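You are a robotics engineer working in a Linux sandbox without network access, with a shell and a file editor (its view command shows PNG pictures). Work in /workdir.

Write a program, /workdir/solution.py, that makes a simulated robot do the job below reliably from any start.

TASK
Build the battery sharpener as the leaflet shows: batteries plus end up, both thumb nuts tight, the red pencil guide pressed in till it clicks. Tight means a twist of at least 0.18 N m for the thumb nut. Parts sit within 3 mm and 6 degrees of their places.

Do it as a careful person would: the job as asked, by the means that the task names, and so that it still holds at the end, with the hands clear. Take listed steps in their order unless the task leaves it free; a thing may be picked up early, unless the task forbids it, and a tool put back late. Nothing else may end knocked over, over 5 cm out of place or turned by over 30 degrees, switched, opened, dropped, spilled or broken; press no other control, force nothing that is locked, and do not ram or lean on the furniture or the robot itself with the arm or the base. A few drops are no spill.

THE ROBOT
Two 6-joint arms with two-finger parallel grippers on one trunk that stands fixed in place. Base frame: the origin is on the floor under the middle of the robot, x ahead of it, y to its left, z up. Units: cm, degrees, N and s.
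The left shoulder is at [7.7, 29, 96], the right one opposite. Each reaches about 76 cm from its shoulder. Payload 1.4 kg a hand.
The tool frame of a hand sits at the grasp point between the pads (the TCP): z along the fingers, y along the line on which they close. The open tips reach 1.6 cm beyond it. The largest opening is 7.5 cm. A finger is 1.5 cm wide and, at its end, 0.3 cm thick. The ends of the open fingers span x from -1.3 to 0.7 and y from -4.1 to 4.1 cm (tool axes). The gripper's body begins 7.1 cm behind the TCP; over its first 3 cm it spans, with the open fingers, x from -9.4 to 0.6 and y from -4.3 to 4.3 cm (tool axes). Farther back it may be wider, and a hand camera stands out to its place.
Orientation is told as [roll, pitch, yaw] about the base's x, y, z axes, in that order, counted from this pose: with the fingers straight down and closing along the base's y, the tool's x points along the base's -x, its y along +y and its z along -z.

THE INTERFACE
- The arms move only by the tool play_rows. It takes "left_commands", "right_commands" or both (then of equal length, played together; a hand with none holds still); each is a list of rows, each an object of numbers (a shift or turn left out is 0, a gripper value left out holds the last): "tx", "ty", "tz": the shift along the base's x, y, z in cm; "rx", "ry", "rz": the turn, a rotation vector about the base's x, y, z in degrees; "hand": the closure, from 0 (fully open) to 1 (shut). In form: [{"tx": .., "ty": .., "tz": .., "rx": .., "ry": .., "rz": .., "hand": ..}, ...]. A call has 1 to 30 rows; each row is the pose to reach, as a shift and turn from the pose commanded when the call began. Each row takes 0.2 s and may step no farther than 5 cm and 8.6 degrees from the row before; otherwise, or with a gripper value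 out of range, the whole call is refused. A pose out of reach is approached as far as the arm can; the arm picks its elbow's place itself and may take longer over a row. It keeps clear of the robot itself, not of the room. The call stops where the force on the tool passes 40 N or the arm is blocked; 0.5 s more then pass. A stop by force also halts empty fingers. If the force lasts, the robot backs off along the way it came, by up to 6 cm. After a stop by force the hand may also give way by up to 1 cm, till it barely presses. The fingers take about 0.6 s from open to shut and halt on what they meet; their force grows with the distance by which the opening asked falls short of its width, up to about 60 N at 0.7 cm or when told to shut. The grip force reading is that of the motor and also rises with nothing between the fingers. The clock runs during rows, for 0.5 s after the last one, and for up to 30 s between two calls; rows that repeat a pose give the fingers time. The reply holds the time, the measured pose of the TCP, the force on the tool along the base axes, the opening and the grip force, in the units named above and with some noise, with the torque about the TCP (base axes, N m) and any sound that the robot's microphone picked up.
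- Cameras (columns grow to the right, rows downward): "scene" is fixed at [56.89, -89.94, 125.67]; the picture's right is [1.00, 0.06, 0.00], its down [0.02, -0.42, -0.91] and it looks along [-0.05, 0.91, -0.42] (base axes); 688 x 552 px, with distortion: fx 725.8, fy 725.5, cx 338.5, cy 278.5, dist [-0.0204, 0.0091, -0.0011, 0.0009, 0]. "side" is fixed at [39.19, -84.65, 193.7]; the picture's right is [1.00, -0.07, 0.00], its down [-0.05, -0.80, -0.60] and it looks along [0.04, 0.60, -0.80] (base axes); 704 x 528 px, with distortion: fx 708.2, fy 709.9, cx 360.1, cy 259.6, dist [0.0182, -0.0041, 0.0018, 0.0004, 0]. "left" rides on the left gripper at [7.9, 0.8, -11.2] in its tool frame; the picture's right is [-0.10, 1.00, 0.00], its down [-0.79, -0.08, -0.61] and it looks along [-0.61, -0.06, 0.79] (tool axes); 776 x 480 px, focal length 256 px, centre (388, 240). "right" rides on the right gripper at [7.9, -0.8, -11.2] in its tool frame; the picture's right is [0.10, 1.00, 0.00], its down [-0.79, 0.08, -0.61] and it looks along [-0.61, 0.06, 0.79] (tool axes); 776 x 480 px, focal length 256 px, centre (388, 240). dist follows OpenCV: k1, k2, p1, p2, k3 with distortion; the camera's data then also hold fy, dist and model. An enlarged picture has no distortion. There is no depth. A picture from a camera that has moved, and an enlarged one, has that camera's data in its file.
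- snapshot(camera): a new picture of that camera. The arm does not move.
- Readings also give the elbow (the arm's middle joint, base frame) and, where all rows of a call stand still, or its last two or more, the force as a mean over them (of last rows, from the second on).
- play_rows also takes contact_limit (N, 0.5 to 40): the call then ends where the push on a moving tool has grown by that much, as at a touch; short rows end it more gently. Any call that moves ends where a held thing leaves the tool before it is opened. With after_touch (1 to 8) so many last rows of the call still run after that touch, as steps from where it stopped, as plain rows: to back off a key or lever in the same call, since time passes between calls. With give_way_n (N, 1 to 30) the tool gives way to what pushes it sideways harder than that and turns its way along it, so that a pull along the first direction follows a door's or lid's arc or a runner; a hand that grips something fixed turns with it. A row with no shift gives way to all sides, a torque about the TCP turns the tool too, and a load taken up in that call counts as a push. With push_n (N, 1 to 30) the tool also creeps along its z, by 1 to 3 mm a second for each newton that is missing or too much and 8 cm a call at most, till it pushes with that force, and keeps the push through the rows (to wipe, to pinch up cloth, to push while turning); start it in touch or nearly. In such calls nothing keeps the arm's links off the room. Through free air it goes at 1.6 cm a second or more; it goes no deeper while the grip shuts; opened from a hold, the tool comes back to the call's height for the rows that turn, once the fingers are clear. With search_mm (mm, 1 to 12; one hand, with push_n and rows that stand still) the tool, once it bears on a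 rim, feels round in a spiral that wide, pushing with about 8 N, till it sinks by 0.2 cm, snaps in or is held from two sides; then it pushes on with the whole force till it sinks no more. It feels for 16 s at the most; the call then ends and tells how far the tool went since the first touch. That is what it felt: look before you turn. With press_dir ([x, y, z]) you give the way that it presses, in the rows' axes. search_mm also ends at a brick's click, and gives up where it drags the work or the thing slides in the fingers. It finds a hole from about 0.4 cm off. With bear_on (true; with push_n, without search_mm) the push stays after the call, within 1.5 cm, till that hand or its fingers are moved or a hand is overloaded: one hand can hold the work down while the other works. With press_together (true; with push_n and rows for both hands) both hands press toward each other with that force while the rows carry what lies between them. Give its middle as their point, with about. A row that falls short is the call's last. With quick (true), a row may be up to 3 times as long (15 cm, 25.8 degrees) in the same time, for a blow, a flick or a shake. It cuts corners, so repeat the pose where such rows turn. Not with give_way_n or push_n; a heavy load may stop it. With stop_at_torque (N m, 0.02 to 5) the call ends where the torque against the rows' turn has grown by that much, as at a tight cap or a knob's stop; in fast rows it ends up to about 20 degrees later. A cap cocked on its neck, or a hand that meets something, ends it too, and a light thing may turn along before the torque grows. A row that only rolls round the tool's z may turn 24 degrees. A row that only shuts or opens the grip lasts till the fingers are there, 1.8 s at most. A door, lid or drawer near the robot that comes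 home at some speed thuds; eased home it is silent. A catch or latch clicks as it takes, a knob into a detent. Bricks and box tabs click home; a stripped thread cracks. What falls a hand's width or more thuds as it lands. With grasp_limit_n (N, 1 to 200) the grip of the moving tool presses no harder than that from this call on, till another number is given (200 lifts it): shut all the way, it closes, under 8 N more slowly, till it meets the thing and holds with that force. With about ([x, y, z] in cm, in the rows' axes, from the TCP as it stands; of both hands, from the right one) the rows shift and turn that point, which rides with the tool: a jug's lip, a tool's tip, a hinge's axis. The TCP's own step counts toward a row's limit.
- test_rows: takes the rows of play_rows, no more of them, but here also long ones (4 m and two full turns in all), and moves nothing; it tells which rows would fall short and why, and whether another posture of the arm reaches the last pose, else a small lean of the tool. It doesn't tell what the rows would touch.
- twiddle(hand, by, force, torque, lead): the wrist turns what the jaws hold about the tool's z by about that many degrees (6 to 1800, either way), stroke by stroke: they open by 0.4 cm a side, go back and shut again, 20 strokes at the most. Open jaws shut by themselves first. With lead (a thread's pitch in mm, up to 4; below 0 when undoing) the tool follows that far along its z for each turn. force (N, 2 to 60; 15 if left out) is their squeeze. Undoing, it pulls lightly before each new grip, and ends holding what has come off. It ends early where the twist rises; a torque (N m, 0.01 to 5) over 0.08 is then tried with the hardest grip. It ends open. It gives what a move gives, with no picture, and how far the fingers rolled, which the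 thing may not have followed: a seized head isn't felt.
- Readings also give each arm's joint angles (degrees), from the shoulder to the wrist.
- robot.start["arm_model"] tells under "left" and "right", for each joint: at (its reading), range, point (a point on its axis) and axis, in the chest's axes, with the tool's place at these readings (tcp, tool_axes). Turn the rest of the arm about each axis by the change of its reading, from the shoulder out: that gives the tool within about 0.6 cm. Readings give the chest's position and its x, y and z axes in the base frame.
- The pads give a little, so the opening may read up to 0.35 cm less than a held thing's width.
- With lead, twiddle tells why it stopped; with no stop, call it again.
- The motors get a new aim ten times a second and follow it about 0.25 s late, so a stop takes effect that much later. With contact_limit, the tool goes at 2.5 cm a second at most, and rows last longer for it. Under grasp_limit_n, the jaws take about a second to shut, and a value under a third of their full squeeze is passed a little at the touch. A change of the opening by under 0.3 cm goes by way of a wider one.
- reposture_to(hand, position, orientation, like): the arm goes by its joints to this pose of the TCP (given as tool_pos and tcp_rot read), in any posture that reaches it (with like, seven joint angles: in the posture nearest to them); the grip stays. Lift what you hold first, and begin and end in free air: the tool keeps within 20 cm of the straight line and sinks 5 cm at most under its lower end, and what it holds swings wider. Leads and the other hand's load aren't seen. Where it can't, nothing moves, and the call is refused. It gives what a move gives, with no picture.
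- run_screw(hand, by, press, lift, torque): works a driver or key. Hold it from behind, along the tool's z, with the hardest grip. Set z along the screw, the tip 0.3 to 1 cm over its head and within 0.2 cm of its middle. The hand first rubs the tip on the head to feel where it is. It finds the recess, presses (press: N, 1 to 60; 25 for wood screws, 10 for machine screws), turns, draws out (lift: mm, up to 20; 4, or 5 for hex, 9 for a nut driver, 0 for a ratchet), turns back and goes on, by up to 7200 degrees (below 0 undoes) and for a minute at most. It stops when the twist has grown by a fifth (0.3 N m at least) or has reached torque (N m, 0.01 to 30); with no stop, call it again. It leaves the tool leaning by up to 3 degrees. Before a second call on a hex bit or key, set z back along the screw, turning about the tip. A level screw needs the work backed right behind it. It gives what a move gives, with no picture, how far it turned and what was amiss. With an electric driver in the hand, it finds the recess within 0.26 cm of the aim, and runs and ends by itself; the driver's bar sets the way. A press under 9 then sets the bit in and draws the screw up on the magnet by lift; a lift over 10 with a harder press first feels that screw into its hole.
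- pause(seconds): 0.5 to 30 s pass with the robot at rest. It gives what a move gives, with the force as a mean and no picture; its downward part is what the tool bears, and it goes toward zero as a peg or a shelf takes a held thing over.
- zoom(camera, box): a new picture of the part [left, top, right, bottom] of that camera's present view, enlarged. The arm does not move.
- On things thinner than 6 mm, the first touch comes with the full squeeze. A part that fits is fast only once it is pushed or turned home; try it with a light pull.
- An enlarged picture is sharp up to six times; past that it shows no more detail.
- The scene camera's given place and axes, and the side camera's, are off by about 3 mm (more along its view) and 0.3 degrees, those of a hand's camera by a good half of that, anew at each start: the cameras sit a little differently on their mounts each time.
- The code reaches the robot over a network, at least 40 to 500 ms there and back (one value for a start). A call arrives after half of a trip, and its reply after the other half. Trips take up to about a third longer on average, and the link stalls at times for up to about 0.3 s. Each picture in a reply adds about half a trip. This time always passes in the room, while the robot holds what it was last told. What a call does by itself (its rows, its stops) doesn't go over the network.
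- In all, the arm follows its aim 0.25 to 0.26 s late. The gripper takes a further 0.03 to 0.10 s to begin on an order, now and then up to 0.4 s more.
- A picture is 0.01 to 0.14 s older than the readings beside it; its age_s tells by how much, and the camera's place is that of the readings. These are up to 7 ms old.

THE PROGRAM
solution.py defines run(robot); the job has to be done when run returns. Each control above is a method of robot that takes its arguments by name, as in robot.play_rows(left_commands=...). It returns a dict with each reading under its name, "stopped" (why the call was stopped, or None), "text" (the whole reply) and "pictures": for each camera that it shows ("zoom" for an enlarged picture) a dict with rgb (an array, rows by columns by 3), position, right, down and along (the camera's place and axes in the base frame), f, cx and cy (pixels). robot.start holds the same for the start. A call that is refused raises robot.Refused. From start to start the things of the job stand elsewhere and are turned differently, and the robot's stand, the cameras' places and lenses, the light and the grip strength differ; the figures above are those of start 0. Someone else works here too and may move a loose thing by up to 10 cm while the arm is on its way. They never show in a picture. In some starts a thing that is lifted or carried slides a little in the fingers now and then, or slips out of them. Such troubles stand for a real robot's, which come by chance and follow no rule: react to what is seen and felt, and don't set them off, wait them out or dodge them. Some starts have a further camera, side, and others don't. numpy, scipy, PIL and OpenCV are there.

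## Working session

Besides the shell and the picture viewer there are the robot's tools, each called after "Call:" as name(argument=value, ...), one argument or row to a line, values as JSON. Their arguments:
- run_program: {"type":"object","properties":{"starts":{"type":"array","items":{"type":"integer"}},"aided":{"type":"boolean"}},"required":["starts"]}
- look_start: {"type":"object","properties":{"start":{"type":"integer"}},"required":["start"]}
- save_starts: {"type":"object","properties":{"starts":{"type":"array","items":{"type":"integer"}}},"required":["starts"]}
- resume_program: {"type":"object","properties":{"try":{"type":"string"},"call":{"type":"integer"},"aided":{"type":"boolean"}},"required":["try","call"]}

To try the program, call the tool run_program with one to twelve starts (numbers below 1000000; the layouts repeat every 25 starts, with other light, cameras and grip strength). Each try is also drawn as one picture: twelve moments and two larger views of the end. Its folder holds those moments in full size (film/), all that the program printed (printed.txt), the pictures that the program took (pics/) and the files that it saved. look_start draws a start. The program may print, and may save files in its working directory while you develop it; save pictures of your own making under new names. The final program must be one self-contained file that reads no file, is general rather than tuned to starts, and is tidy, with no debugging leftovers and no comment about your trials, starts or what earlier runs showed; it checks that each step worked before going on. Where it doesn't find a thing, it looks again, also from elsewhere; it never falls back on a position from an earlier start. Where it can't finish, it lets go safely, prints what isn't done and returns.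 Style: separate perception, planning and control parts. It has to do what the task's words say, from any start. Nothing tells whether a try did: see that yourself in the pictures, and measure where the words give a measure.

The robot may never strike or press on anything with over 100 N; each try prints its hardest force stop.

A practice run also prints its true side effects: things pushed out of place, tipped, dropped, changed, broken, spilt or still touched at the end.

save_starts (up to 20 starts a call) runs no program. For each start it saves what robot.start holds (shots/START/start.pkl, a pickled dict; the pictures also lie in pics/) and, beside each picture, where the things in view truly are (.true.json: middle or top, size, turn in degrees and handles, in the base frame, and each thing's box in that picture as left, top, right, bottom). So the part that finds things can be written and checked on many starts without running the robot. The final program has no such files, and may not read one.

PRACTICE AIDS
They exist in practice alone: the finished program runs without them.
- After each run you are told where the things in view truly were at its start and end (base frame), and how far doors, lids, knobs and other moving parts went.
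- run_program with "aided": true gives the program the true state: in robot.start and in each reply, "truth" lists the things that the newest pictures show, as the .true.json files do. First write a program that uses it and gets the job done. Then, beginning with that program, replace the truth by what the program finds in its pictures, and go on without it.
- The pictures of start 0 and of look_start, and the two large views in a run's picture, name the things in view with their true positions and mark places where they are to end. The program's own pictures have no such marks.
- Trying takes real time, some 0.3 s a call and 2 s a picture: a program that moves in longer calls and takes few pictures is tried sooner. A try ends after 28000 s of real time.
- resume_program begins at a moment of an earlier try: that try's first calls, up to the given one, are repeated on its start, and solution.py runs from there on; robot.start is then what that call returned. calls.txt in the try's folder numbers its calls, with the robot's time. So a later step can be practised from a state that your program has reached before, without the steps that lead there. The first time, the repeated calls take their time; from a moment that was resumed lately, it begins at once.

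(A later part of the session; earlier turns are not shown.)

View /tmp/a.png

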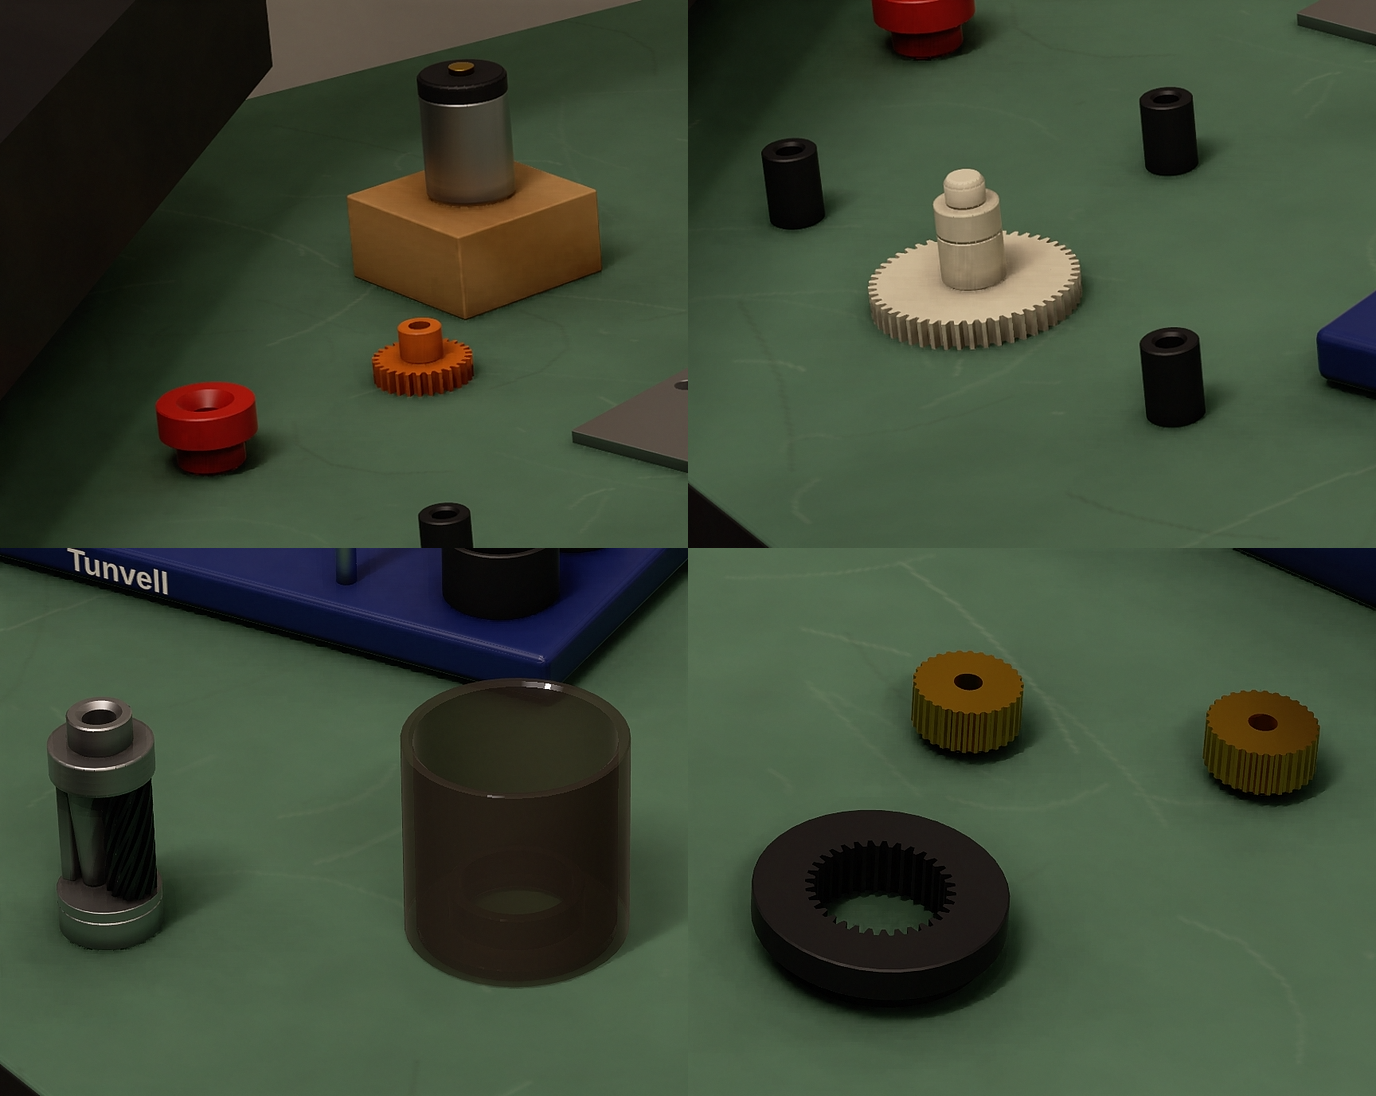

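View /tmp/b.png

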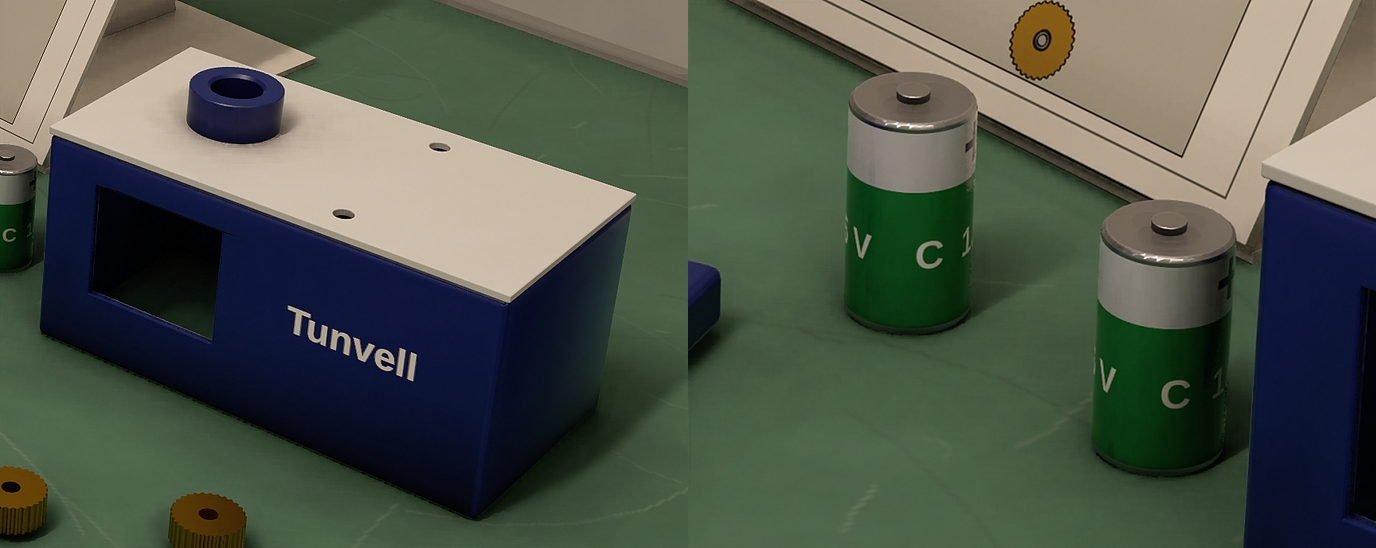

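View /tmp/c.png

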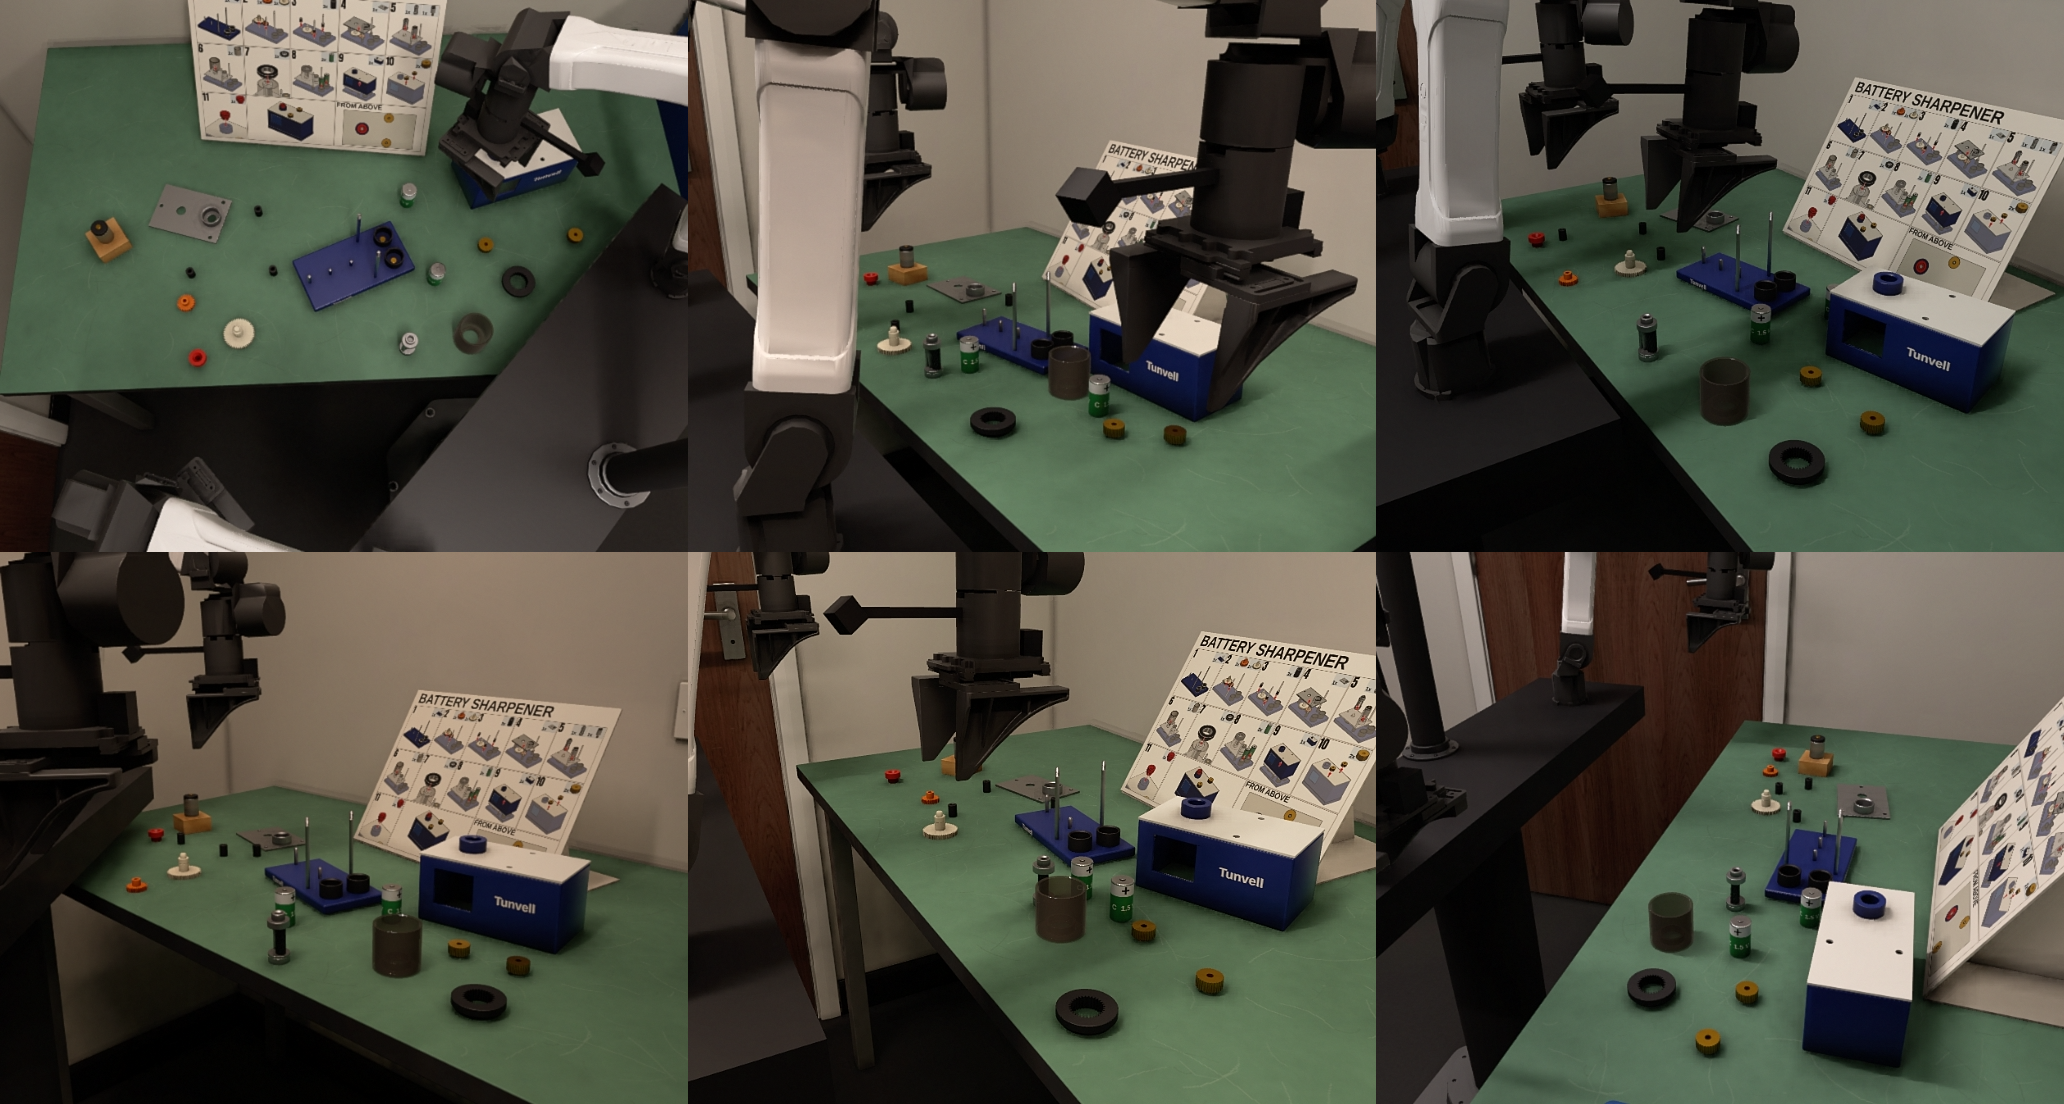

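View /tmp/d.png

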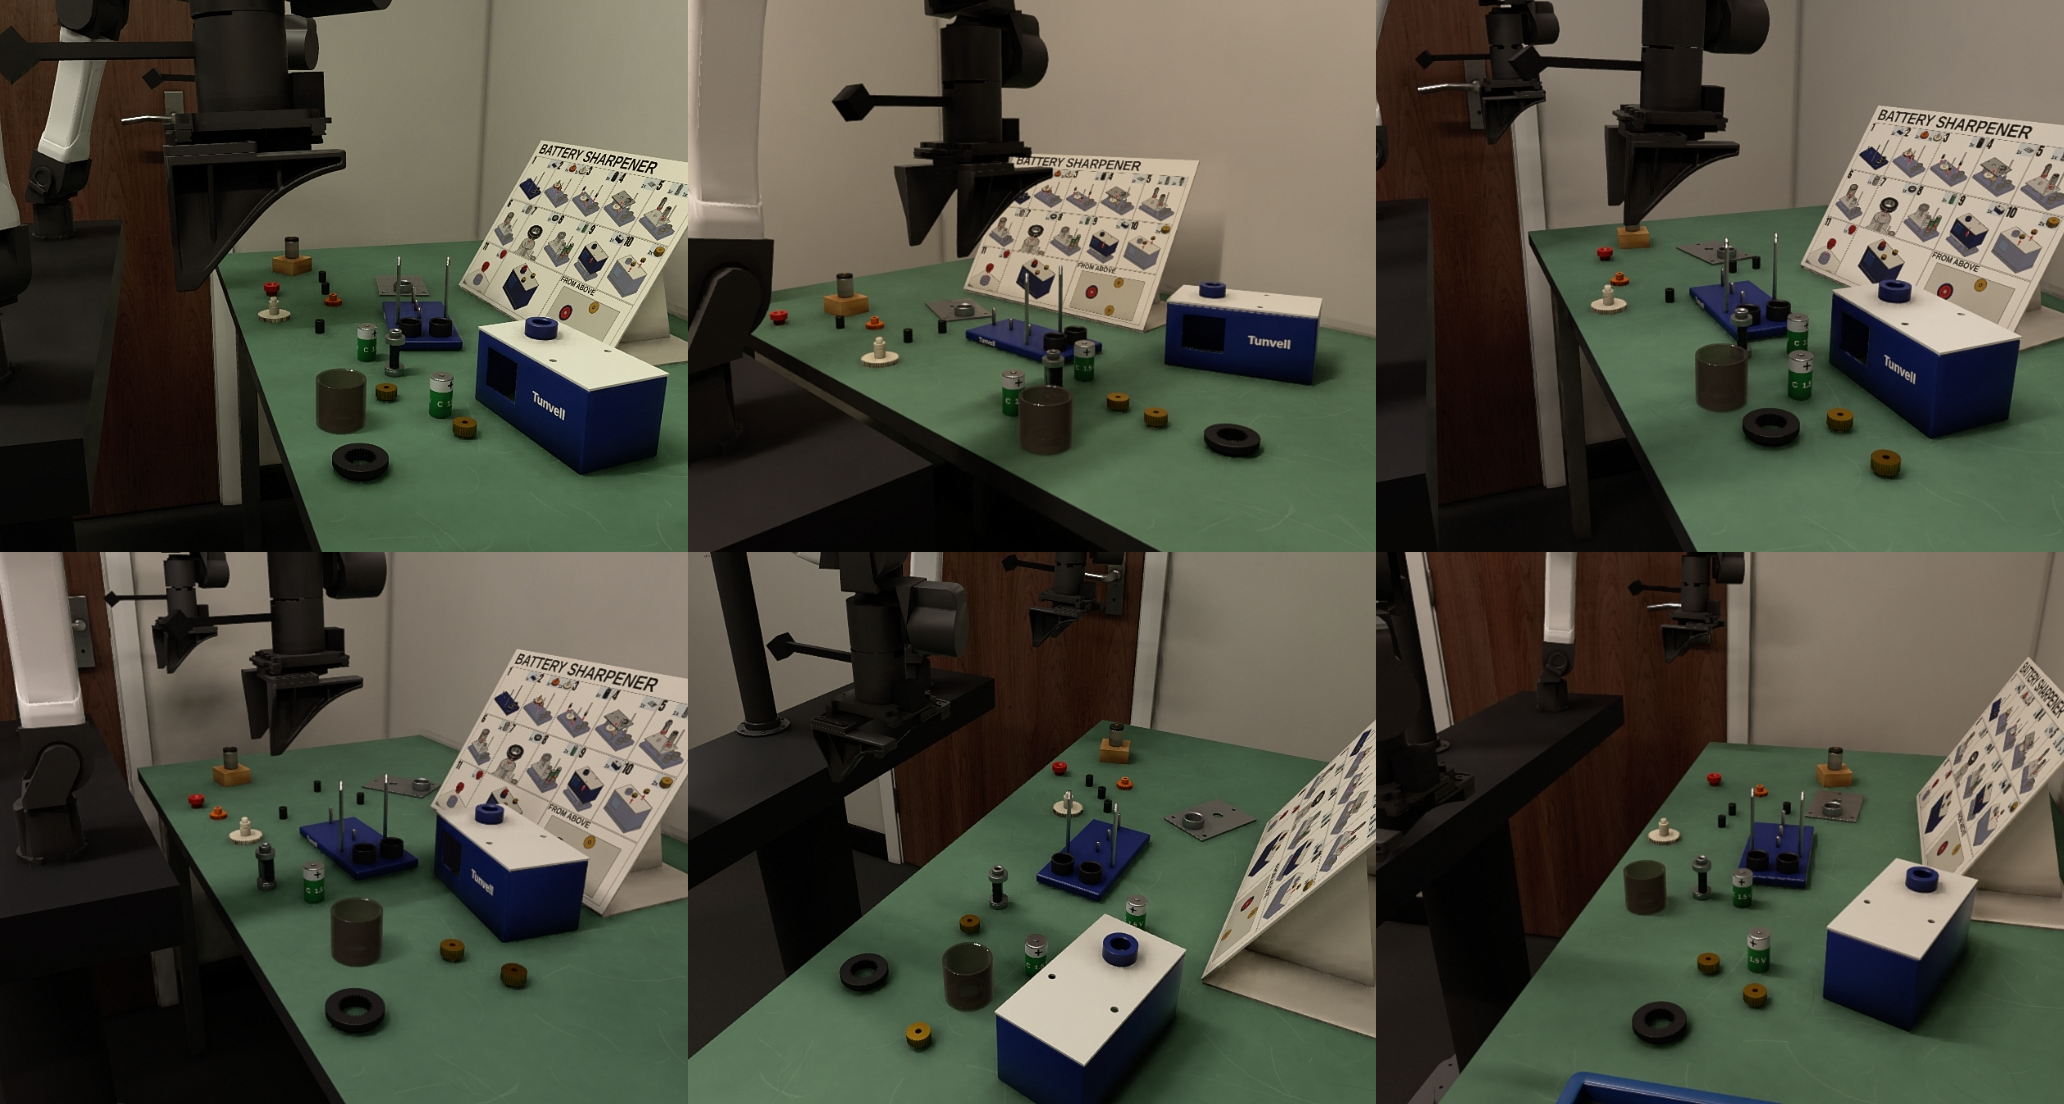

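```bash
cd /workdir; cat > /tmp/t.py <<'EOF'
import json,glob,numpy as np
for i in range(13):
    T={}
    for f in glob.glob('shots/%d/pics/*.true.json'%i):
        for t in json.load(open(f))['things']:
            T[(t['name'],tuple(t['centre']))]=t
    print('start',i,len(T))
    out=[]
    for k in sorted(T):
        t=T[k];c=np.array(t['centre'])
        dl=np.hypot(c[0]-6,c[1]-30);dr=np.hypot(c[0]-6,c[1]+30)
        nm=t['name'].replace('sharpener ','')[:6]
        out.append('%s(%.0f,%.0f%s)L%.0f/R%.0f'%(nm,c[0],c[1],(',y%d'%t['yaw'] if nm in('base','hood','gear d') else '')+(' TILT%s'%t['tilt'] if t['tilt'] else ''),dl,dr))
    print('  ',' '.join(out), set(t['foot_top_z'][0] for t in T.values()))
    if i==1: print({k[0]:t['size'] for k,t in T.items()})
EOF
python3 /tmp/t.py
```

```text
start 0 16
   batter(59,7)L58/R65 batter(64,2)L65/R66 cutter(41,-14)L56/R39 drive (25,9)L28/R43 gear d(37,27,y-28)L31/R65 idler (24,31)L18/R63 motor(24,39)L20/R71 ring g(61,-25)L78/R55 base(45,5,y-24)L46/R52 hood(76,-6,y-39)L79/R74 shavin(51,-14)L63/R48 spacer(19,13)L21/R45 spacer(28,17)L26/R52 spacer(31,3)L37/R42 thumb (64,-17)L74/R59 thumb (70,-18)L80/R65 {74.0, 74.6}
start 1 16
   batter(34,-10)L49/R35 batter(48,-18)L63/R44 cutter(30,3)L36/R41 drive (52,20)L47/R68 gear d(75,11,y-153)L72/R80 idler (63,23)L57/R77 motor(81,24)L75/R92 ring g(24,-19)L52/R21 base(46,-2,y-113)L51/R49 hood(38,-35,y-119)L72/R32 shavin(23,-5)L39/R30 spacer(56,9)L54/R63 spacer(66,2)L66/R68 spacer(66,18)L61/R77 thumb (21,-32)L64/R16 thumb (32,-20)L56/R28 {74.0, 74.6}
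{'sharpener base': [19.0, 10.0, 12.1], 'drive gear': [4.9, 4.9, 3.5], 'idler gear': [2.7, 2.7, 1.7], 'spacer': [1.4, 1.4, 2.0], 'gear deck': [12.8, 8.8, 1.9], 'motor': [2.8, 2.8, 6.4], 'cutter head': [2.6, 2.6, 6.0], 'shavings cup': [5.6, 5.6, 5.4], 'ring gear': [5.6, 5.6, 1.4], 'battery': [2.6, 2.6, 5.0], 'sharpener hood': [19.0, 10.0, 10.9], 'thumb nut': [2.6, 2.6, 1.5]}
start 2 16
   batter(43,10)L42/R55 batter(50,-10)L60/R48 cutter(38,12)L37/R53 drive (38,24)L33/R62 gear d(60,42,y-87)L56/R90 idler (40,47)L38/R84 motor(55,54)L54/R97 ring g(37,-6)L47/R40 base(54,12,y-79)L51/R64 hood(62,-9,y-85)L69/R60 shavin(51,-3)L56/R53 spacer(41,30)L35/R69 spacer(47,37)L42/R79 spacer(63,30)L57/R83 thumb (48,-15)L62/R45 thumb (53,-21)L69/R48 {74.0, 74.6}
start 3 16
   batter(45,-24)L66/R40 batter(57,-24)L75/R52 cutter(30,-20)L55/R27 drive (40,5)L42/R49 gear d(61,20,y-73)L56/R74 idler (30,6)L33/R43 motor(48,32)L42/R75 ring g(34,-46)L81/R32 base(52,-10,y-76)L60/R50 hood(57,-39,y-74)L86/R52 shavin(33,-34)L69/R27 spacer(35,23)L30/R61 spacer(46,6)L46/R54 spacer(48,18)L44/R64 thumb (44,-45)L85/R41 thumb (44,-35)L75/R39 {74.0, 74.6}
start 4 16
   batter(44,-8)L54/R44 batter(58,-7)L64/R57 cutter(44,-19)L62/R39 drive (27,13)L27/R48 gear d(40,32,y-61)L34/R71 idler (22,6)L29/R39 motor(24,40)L21/R72 ring g(64,-30)L84/R59 base(49,5,y-61)L49/R55 hood(72,-8,y-39)L76/R69 shavin(57,-21)L72/R52 spacer(24,30)L18/R63 spacer(32,22)L27/R59 spacer(38,22)L33/R61 thumb (65,-18)L76/R60 thumb (71,-22)L83/R65 {74.0, 74.6}
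start 5 16
   batter(53,-16)L65/R49 batter(54,-22)L71/R48 cutter(48,-15)L61/R44 drive (46,12)L43/R58 gear d(68,23,y-78)L63/R82 idler (49,27)L44/R71 motor(61,40)L56/R89 ring g(40,-36)L74/R35 base(61,1,y-94)L63/R63 hood(68,-23,y-67)L82/R63 shavin(46,-21)L65/R41 spacer(50,18)L46/R65 spacer(60,27)L54/R78 spacer(66,13)L62/R74 thumb (53,-38)L83/R48 thumb (53,-27)L74/R47 {74.0, 74.6}
start 6 16
   batter(54,-23)L71/R48 batter(61,-14)L71/R57 cutter(51,-13)L62/R48 drive (48,17)L44/R63 gear d(64,24,y-83)L59/R80 idler (46,32)L40/R74 motor(54,36)L49/R82 ring g(46,-33)L74/R40 base(59,-1,y-93)L62/R61 hood(68,-28,y-89)L85/R63 shavin(44,-23)L65/R39 spacer(49,24)L44/R69 spacer(54,27)L48/R75 spacer(54,14)L51/R65 thumb (54,-39)L84/R49 thumb (56,-31)L79/R50 {74.0, 74.6}
start 7 16
   batter(49,-5)L56/R50 batter(53,-23)L71/R47 cutter(51,-11)L61/R49 drive (40,15)L37/R56 gear d(66,28,y-104)L60/R83 idler (51,20)L46/R67 motor(48,43)L44/R84 ring g(41,-33)L72/R35 base(61,5,y-103)L60/R65 hood(65,-29,y-82)L83/R59 shavin(41,-23)L63/R36 spacer(45,7)L46/R54 spacer(51,26)L45/R72 spacer(52,34)L46/R79 thumb (48,-18)L64/R44 thumb (54,-29)L75/R48 {74.0, 74.6}
start 8 16
   batter(44,-21)L63/R39 batter(58,-19)L71/R53 cutter(50,-21)L67/R45 drive (42,5)L44/R50 gear d(66,19,y-111)L61/R78 idler (50,20)L45/R67 motor(52,32)L46/R77 ring g(54,-43)L87/R50 base(62,-4,y-88)L66/R62 hood(78,-30,y-69)L93/R72 shavin(41,-29)L68/R35 spacer(46,24)L41/R67 spacer(50,10)L48/R59 spacer(57,10)L54/R65 thumb (53,-34)L79/R47 thumb (53,-28)L75/R47 {74.0, 74.6}
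start 9 16
   batter(53,-23)L70/R47 batter(58,-13)L67/R55 cutter(51,-11)L61/R49 drive (40,11)L39/R53 gear d(64,32,y-78)L58/R85 idler (44,21)L39/R64 motor(52,43)L47/R86 ring g(46,-29)L71/R40 base(57,2,y-90)L58/R60 hood(65,-26,y-89)L81/R59 shavin(44,-20)L64/R40 spacer(49,11)L47/R59 spacer(63,20)L58/R76 spacer(67,21)L62/R80 thumb (53,-38)L83/R48 thumb (53,-30)L77/R47 {74.0, 74.6}
start 10 16
   batter(35,-30)L67/R29 batter(58,-26)L76/R52 cutter(31,-24)L60/R25 drive (33,-7)L46/R35 gear d(68,5,y-56)L67/R72 idler (32,4)L37/R43 motor(40,23)L34/R63 ring g(29,-54)L87/R33 base(47,-19,y-88)L63/R42 hood(56,-40,y-98)L87/R51 shavin(34,-44)L79/R32 spacer(42,-1)L47/R46 spacer(52,10)L51/R61 spacer(57,0)L59/R59 thumb (43,-49)L87/R42 thumb (46,-56)L95/R48 {74.0, 74.6}
start 11 16
   batter(59,-21)L74/R54 batter(67,-8)L72/R65 cutter(49,-11)L59/R47 drive (46,18)L41/R62 gear d(68,26,y-119)L62/R84 idler (51,31)L45/R76 motor(44,42)L40/R82 ring g(42,-31)L71/R36 base(56,5,y-92)L56/R61 hood(70,-28,y-100)L86/R64 shavin(54,-28)L75/R48 spacer(45,28)L39/R70 spacer(49,25)L43/R70 spacer(52,21)L47/R68 thumb (48,-18)L64/R44 thumb (54,-36)L81/R48 {74.0, 74.6}
start 12 16
   batter(55,-20)L70/R50 batter(59,-34)L83/R53 cutter(49,-19)L65/R44 drive (38,-2)L46/R43 gear d(65,17,y-95)L60/R75 idler (51,20)L46/R67 motor(64,30)L58/R83 ring g(51,-46)L89/R48 base(57,-5,y-89)L62/R57 hood(75,-31,y-113)L92/R69 shavin(42,-23)L64/R37 spacer(47,4)L48/R53 spacer(47,10)L46/R58 spacer(57,12)L54/R66 thumb (53,-35)L81/R48 thumb (60,-40)L88/R55 {74.0, 74.6}
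```

View /workdir/runs/002_start0/film.png

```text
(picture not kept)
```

```bash
mkdir -p /workdir/dev; cd /workdir/dev; cat > kin.py <<'EOF'
import numpy as np
from scipy.spatial.transform import Rotation as Rot
DOWN = np.diag([-1.0, 1.0, -1.0])
def rotvec(v): return Rot.from_rotvec(np.asarray(v,float)).as_matrix()
def logrot(R): return Rot.from_matrix(R).as_rotvec()
def rpy_to_R(rpy): return Rot.from_euler('xyz', rpy, degrees=True).as_matrix() @ DOWN
def R_to_rpy(R): return Rot.from_matrix(R @ DOWN).as_euler('xyz', degrees=True)
def tool_R(yaw, tilt):
    return Rot.from_euler('yz', [-tilt, yaw], degrees=True).as_matrix() @ DOWN
class Kin:
    def __init__(s, start, side):
        m = start['arm_model'][side]
        keep=[0,1,3,4,5,6]
        C=np.array(start['chest axes']).T; c=np.array(start['chest position'])
        s.q0=np.array(m['at'])[keep]; s.rng=np.array(m['range'])[keep]
        s.P=np.array(m['point'])[keep]@C.T+c
        A=np.array(m['axis'])[keep]@C.T; s.A=A/np.linalg.norm(A,axis=1)[:,None]
        s.p0=C@np.array(m['tcp'])+c
        u,_,vt=np.linalg.svd(C@np.array(m['tool_axes']).T); s.R0=u@vt
    def fk(s,q,full=False):
        R=np.eye(3);t=np.zeros(3);pts=[];axs=[]
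        for i in range(6):
            pts.append(R@s.P[i]+t);axs.append(R@s.A[i])
            Ri=rotvec(s.A[i]*np.radians(q[i]-s.q0[i]))
            t=R@(s.P[i]-Ri@s.P[i])+t;R=R@Ri
        if full: return R@s.p0+t,R@s.R0,np.array(pts),np.array(axs)
        return R@s.p0+t,R@s.R0
    def ik(s,p,R,q=None):
        q=np.array(s.q0 if q is None else q,float)
        for it in range(100):
            pc,Rc,pts,axs=s.fk(q,True)
            e=np.r_[p-pc,20*logrot(R@Rc.T)]
            if np.abs(e).max()<1e-3: return q,True
            J=np.vstack([np.cross(axs,pc-pts).T,20*axs.T])
            dq=np.degrees(np.linalg.solve(J.T@J+0.5*np.eye(6),J.T@e))
            dq*=min(1,15/np.abs(dq).max())
            q=np.clip(q+dq,s.rng[:,0],s.rng[:,1])
        return q,np.abs(e).max()<0.05
EOF
cat > /tmp/t.py <<'EOF'
import sys;sys.path.insert(0,'/workdir/dev')
from kin import *
import pickle
s=pickle.load(open('/workdir/shots/8/start.pkl','rb'))
k=Kin(s,'left')
print(k.q0,k.fk(k.q0),rpy_to_R(s['left_tcp_rot']))
print(tool_R(0,30))
for z in (76,87):
  print('z',z)
  for tilt in (-45,-30,-15,0,15,30,45,60,75):
    row=[]
    for yaw in (0,30,60,90,110,130,150):
        best=0;q=None;lo=None
        for r in np.arange(36,80,1.0):
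            q2,ok=k.ik(np.array([6+r,30,z]),tool_R(yaw,tilt),q)
            if ok: best=r;q=q2
            elif best: break
        row.append(best)
    print(tilt,row)
EOF
python3 /tmp/t.py | sed 's/np.float64//g'
```

```text
[-24.82   5.21 103.6   71.05  90.51 -24.64] (array([28.407016, 42.528644, 96.05    ]), array([[-0.99999523, -0.00269305, -0.00151039],
       [-0.00270668,  0.99995495,  0.00909785],
       [ 0.00148583,  0.00910189, -0.99995747]])) [[-0.99999238 -0.00347529 -0.00177571]
 [-0.00349065  0.99995588  0.00872039]
 [ 0.00174533  0.00872652 -0.9999604 ]]
[[-0.8660254  0.         0.5      ]
 [ 0.         1.         0.       ]
 [-0.5        0.        -0.8660254]]
z 76
-45 [0, 0, (37.0), (49.0), (57.0), (42.0), 0]
-30 [0, (37.0), (43.0), (51.0), (57.0), (42.0), 0]
-15 [(42.0), (44.0), (47.0), (52.0), (56.0), 0, 0]
0 [(49.0), (49.0), (51.0), (53.0), (54.0), 0, 0]
15 [(55.0), (55.0), (54.0), (53.0), (52.0), 0, 0]
30 [(61.0), (60.0), (57.0), (53.0), (49.0), 0, 0]
45 [(67.0), (65.0), (60.0), (51.0), 0, 0, 0]
60 [(72.0), (69.0), (62.0), (48.0), 0, 0, 0]
75 [(74.0), (72.0), (64.0), 0, 0, 0, 0]
z 87
-45 [0, 0, 0, (47.0), (57.0), (42.0), 0]
-30 [0, 0, (39.0), (49.0), (56.0), (42.0), 0]
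-15 [(38.0), (40.0), (44.0), (50.0), (54.0), 0, 0]
0 [(46.0), (47.0), (48.0), (51.0), (52.0), 0, 0]
15 [(53.0), (53.0), (52.0), (50.0), (49.0), 0, 0]
30 [(60.0), (58.0), (55.0), (50.0), 0, 0, 0]
45 [(66.0), (64.0), (58.0), (48.0), 0, 0, 0]
60 [(71.0), (69.0), (61.0), 0, 0, 0, 0]
75 [(75.0), (73.0), (65.0), 0, 0, 0, 0]
```

```bash
cd /workdir/dev; cat > basic.py <<'EOF'
import numpy as np, pickle
from kin import *
class Arm:
    def __init__(s, robot, side):
        s.r=robot; s.side=side; s.kin=Kin(robot.start,side) if 'arm_model' in robot.start else None
        s.read(robot.start); s.cp=s.p.copy(); s.cR=s.R.copy(); s.hand=0.0
    def read(s,rep):
        s.rep=rep
        s.p=np.array(rep[s.side+'_tool_pos']); s.R=rpy_to_R(rep[s.side+'_tcp_rot'])
        s.F=np.array(rep[s.side+'_ft_force']); s.T=np.array(rep[s.side+'_torque']); s.w=rep[s.side+'_grip_width']
        s.q=np.array(rep[s.side+'_joint angles'])[[0,1,3,4,5,6]]
    def go(s,p=None,R=None,hand=None,step=3.0,hold=0,tag='',**kw):
        p=s.cp if p is None else np.array(p,float); R=s.cR if R is None else R
        d=p-s.cp; rv=np.degrees(logrot(R@s.cR.T))
        n=int(max(1,np.ceil(np.linalg.norm(d)/step),np.ceil(np.linalg.norm(rv)/7)))
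        if hand is not None: s.hand=hand
        rows=[dict(zip(['tx','ty','tz','rx','ry','rz'],map(float,np.r_[d,rv]*min(1,(i+1)/n))),hand=s.hand) for i in range(n+hold)]
        rep=s.r.play_rows(**{s.side+'_commands':rows},**kw)
        s.read(rep); s.cp=p.copy(); s.cR=R.copy()
        print('%s t=%.1f cmd %s err %s rot %s F %s T %s w %.2f gf %.1f q %s %s'%(tag,rep['time'],p.round(2),(s.p-p).round(2),np.degrees(logrot(s.R@R.T)).round(1),s.F,s.T,s.w,rep[s.side+'_grasp_force'],s.q,rep['stopped'] or ''))
        return rep
def truth(rep,name): return [t for t in rep['truth'] if t['name']==name]
EOF
cd /workdir; cat > solution.py <<'EOF'
import sys,os,time;sys.path.insert(0,'/workdir/dev')
print(os.getcwd(), os.listdir('/workdir'), os.cpu_count())
from basic import *
def run(robot):
    L=Arm(robot,'left');Rr=Arm(robot,'right')
    t=time.time()
    r=L.go([45,15,92],tool_R(-25,0)); print(r['text']); print(r.keys(), r['pictures'].keys(), time.time()-t)
    L.go(hold=2)
    for i in range(8): L.go(L.cp+[0.1,0,0],tag='x')
    for i in range(8): L.go(L.cp-[0.1,0,0],tag='-x')
    for i in range(8): L.go(L.cp+[0,0.1,0],tag='y')
    for i in range(8): L.go(L.cp-[0,0.1,0],tag='-y')
    for i in range(8): L.go(L.cp+[0,0,0.2],tag='z')
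    for i in range(8): L.go(L.cp-[0,0,0.2],tag='-z')
    print(time.time()-t)
    r=robot.pause(seconds=2);print(r['text'])
    t=time.time();r=robot.snapshot(camera='left');print(r['text'],time.time()-t)
    r=robot.test_rows(left_commands=[dict(tx=20)]);print(r)
    L.go([56,3,90],tool_R(-30,30));robot.snapshot(camera='left');robot.snapshot(camera='scene')
EOF
```

```text
(no output)
```

Call:
run_program(
  starts=[8],
  aided=true,
)

```text
start 8: the program ran to its end; ended at 57 s after 56 calls; force stops 0; side effects: none; picture: runs/003_start8/film.png
truly, at the start (base frame, cm): sharpener base middle [62.2, -4.5, 80.0], turned -88.0 degrees; drive gear middle [41.9, 4.8, 75.7], turned -112.0 degrees; idler gear middle [50.2, 20.0, 74.8], turned -72.0 degrees; spacer middle [49.9, 9.9, 75.0], turned -110.0 degrees; spacer middle [56.6, 10.2, 75.0], turned -119.0 degrees; spacer middle [46.0, 23.5, 75.0], turned -73.0 degrees; gear deck middle [66.5, 19.0, 74.9], turned -111.0 degrees; motor middle [51.7, 31.7, 77.8], turned -87.0 degrees; cutter head middle [49.9, -21.0, 77.0], turned -84.0 degrees; shavings cup middle [40.7, -28.9, 76.7], turned -66.0 degrees; ring gear middle [53.9, -42.7, 74.7], turned -61.0 degrees; battery middle [57.7, -19.0, 76.5], turned -124.0 degrees; battery middle [43.6, -20.7, 76.5], turned -105.0 degrees; sharpener hood middle [77.6, -30.1, 79.4], turned -69.0 degrees; thumb nut middle [53.2, -28.3, 74.7], turned -107.0 degrees; thumb nut middle [52.8, -34.0, 74.7], turned -71.0 degrees
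truly, at the end (base frame, cm): sharpener base middle [62.2, -4.5, 80.0], turned -88.0 degrees; drive gear middle [41.9, 4.8, 75.7], turned -112.0 degrees; idler gear middle [50.2, 20.0, 74.8], turned -72.0 degrees; spacer middle [49.9, 9.9, 75.0], turned -110.0 degrees; spacer middle [56.6, 10.2, 75.0], turned -119.0 degrees; spacer middle [46.0, 23.5, 75.0], turned -73.0 degrees; gear deck middle [66.5, 19.0, 74.9], turned -111.0 degrees; motor middle [51.7, 31.7, 77.8], turned -87.0 degrees; cutter head middle [49.9, -21.0, 77.0], turned -84.0 degrees; shavings cup middle [40.7, -28.9, 76.7], turned -66.0 degrees; ring gear middle [53.9, -42.7, 74.7], turned -61.0 degrees; battery middle [57.7, -19.0, 76.5], turned -124.0 degrees; battery middle [43.6, -20.7, 76.5], turned -105.0 degrees; sharpener hood middle [77.6, -30.1, 79.4], turned -69.0 degrees; thumb nut middle [53.2, -28.3, 74.7], turned -107.0 degrees; thumb nut middle [52.8, -34.0, 74.7], turned -71.0 degrees
e last pose from here)', 'left hand would fall short': 'row 1 (row 1: joint 4 at its end (1 is at the shoulder); short by 17.3 cm and 0.0 degrees; no clear posture reaches the last pose from here)', 'truth': [{'name': 'sharpener base', 'centre': [62.2, -4.5, 80.0], 'size': [19.0, 10.0, 12.1], 'yaw': -88.0, 'tilt': 0, 'foot_top_z': [74.0, 86.1]}, {'name': 'drive gear', 'centre': [41.9, 4.8, 75.7], 'size': [4.9, 4.9, 3.5], 'yaw': -112.0, 'tilt': 0, 'foot_top_z': [74.0, 77.5]}, {'name': 'idler gear', 'centre': [50.2, 20.0, 74.8], 'size': [2.7, 2.7, 1.7], 'yaw': -72.0, 'tilt': 0, 'foot_top_z': [74.0, 75.7]}, {'name': 'spacer', 'centre': [49.9, 9.9, 75.0], 'size': [1.4, 1.4, 2.0], 'yaw': -110.0, 'tilt': 0, 'foot_top_z': [74.0, 76.0]}, {'name': 'spacer', 'centre': [56.6, 10.2, 75.0], 'size': [1.4, 1.4, 2.0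], 'yaw': -119.0, 'tilt': 0, 'foot_top_z': [74.0, 76.0]}, {'name': 'spacer', 'centre': [46.0, 23.5, 75.0], 'size': [1.4, 1.4, 2.0], 'yaw': -73.0, 'tilt': 0, 'foot_top_z': [74.0, 76.0]}, {'name': 'gear deck', 'centre': [66.5, 19.0, 74.9], 'size': [12.8, 8.8, 1.9], 'yaw': -111.0, 'tilt': 0, 'foot_top_z': [74.0, 75.9]}, {'name': 'motor', 'centre': [51.7, 31.7, 77.8], 'size': [2.8, 2.8, 6.4], 'yaw': -87.0, 'tilt': 0, 'foot_top_z': [74.6, 81.0]}, {'name': 'cutter head', 'centre': [49.9, -21.0, 77.0], 'size': [2.6, 2.6, 6.0], 'yaw': -84.0, 'tilt': 0, 'foot_top_z': [74.0, 80.0]}, {'name': 'shavings cup', 'centre': [40.7, -28.9, 76.7], 'size': [5.6, 5.6, 5.4], 'yaw': -66.0, 'tilt': 0, 'foot_top_z': [74.0, 79.4]}, {'name': 'ring gear', 'centre': [53.9, -42.7, 74.7], 'size': [5.6, 5.6, 1.4], 'yaw': -61.0, 'tilt': 0, 'foot_top_z': [74.0, 75.4]}, {'name': 'battery', 'centre': [57.7, -19.0, 76.5], 'size': [2.6, 2.6, 5.0], 'yaw': -124.0, 'tilt': 0, 'foot_top_z': [74.0, 79.0]}, {'name': 'battery', 'centre': [43.6, -20.7, 76.5], 'size': [2.6, 2.6, 5.0], 'yaw': -105.0, 'tilt': 0, 'foot_top_z': [74.0, 79.0]}, {'name': 'sharpener hood', 'centre': [77.6, -30.1, 79.4], 'size': [19.0, 10.0, 10.9], 'yaw': -69.0, 'tilt': 0, 'foot_top_z': [74.0, 84.9]}, {'name': 'thumb nut', 'centre': [53.2, -28.3, 74.7], 'size': [2.6, 2.6, 1.5], 'yaw': -107.0, 'tilt': 0, 'foot_top_z': [74.0, 75.5]}, {'name': 'thumb nut', 'centre': [52.8, -34.0, 74.7], 'size': [2.6, 2.6, 1.5], 'yaw': -71.0, 'tilt': 0, 'foot_top_z': [74.0, 75.5]}], 'pictures': {}}
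 t=56.4 cmd [56.  3. 90.] err [0.03 0.08 0.03] rot [ 0.  -0.1 -0.1] F [ 9.7 -4.8  1.9] T [ 0.03  0.04 -0.06] w 7.49 gf 0.0 q [28.2 54.1 46.1 49.6 89.1 -1.8]
```

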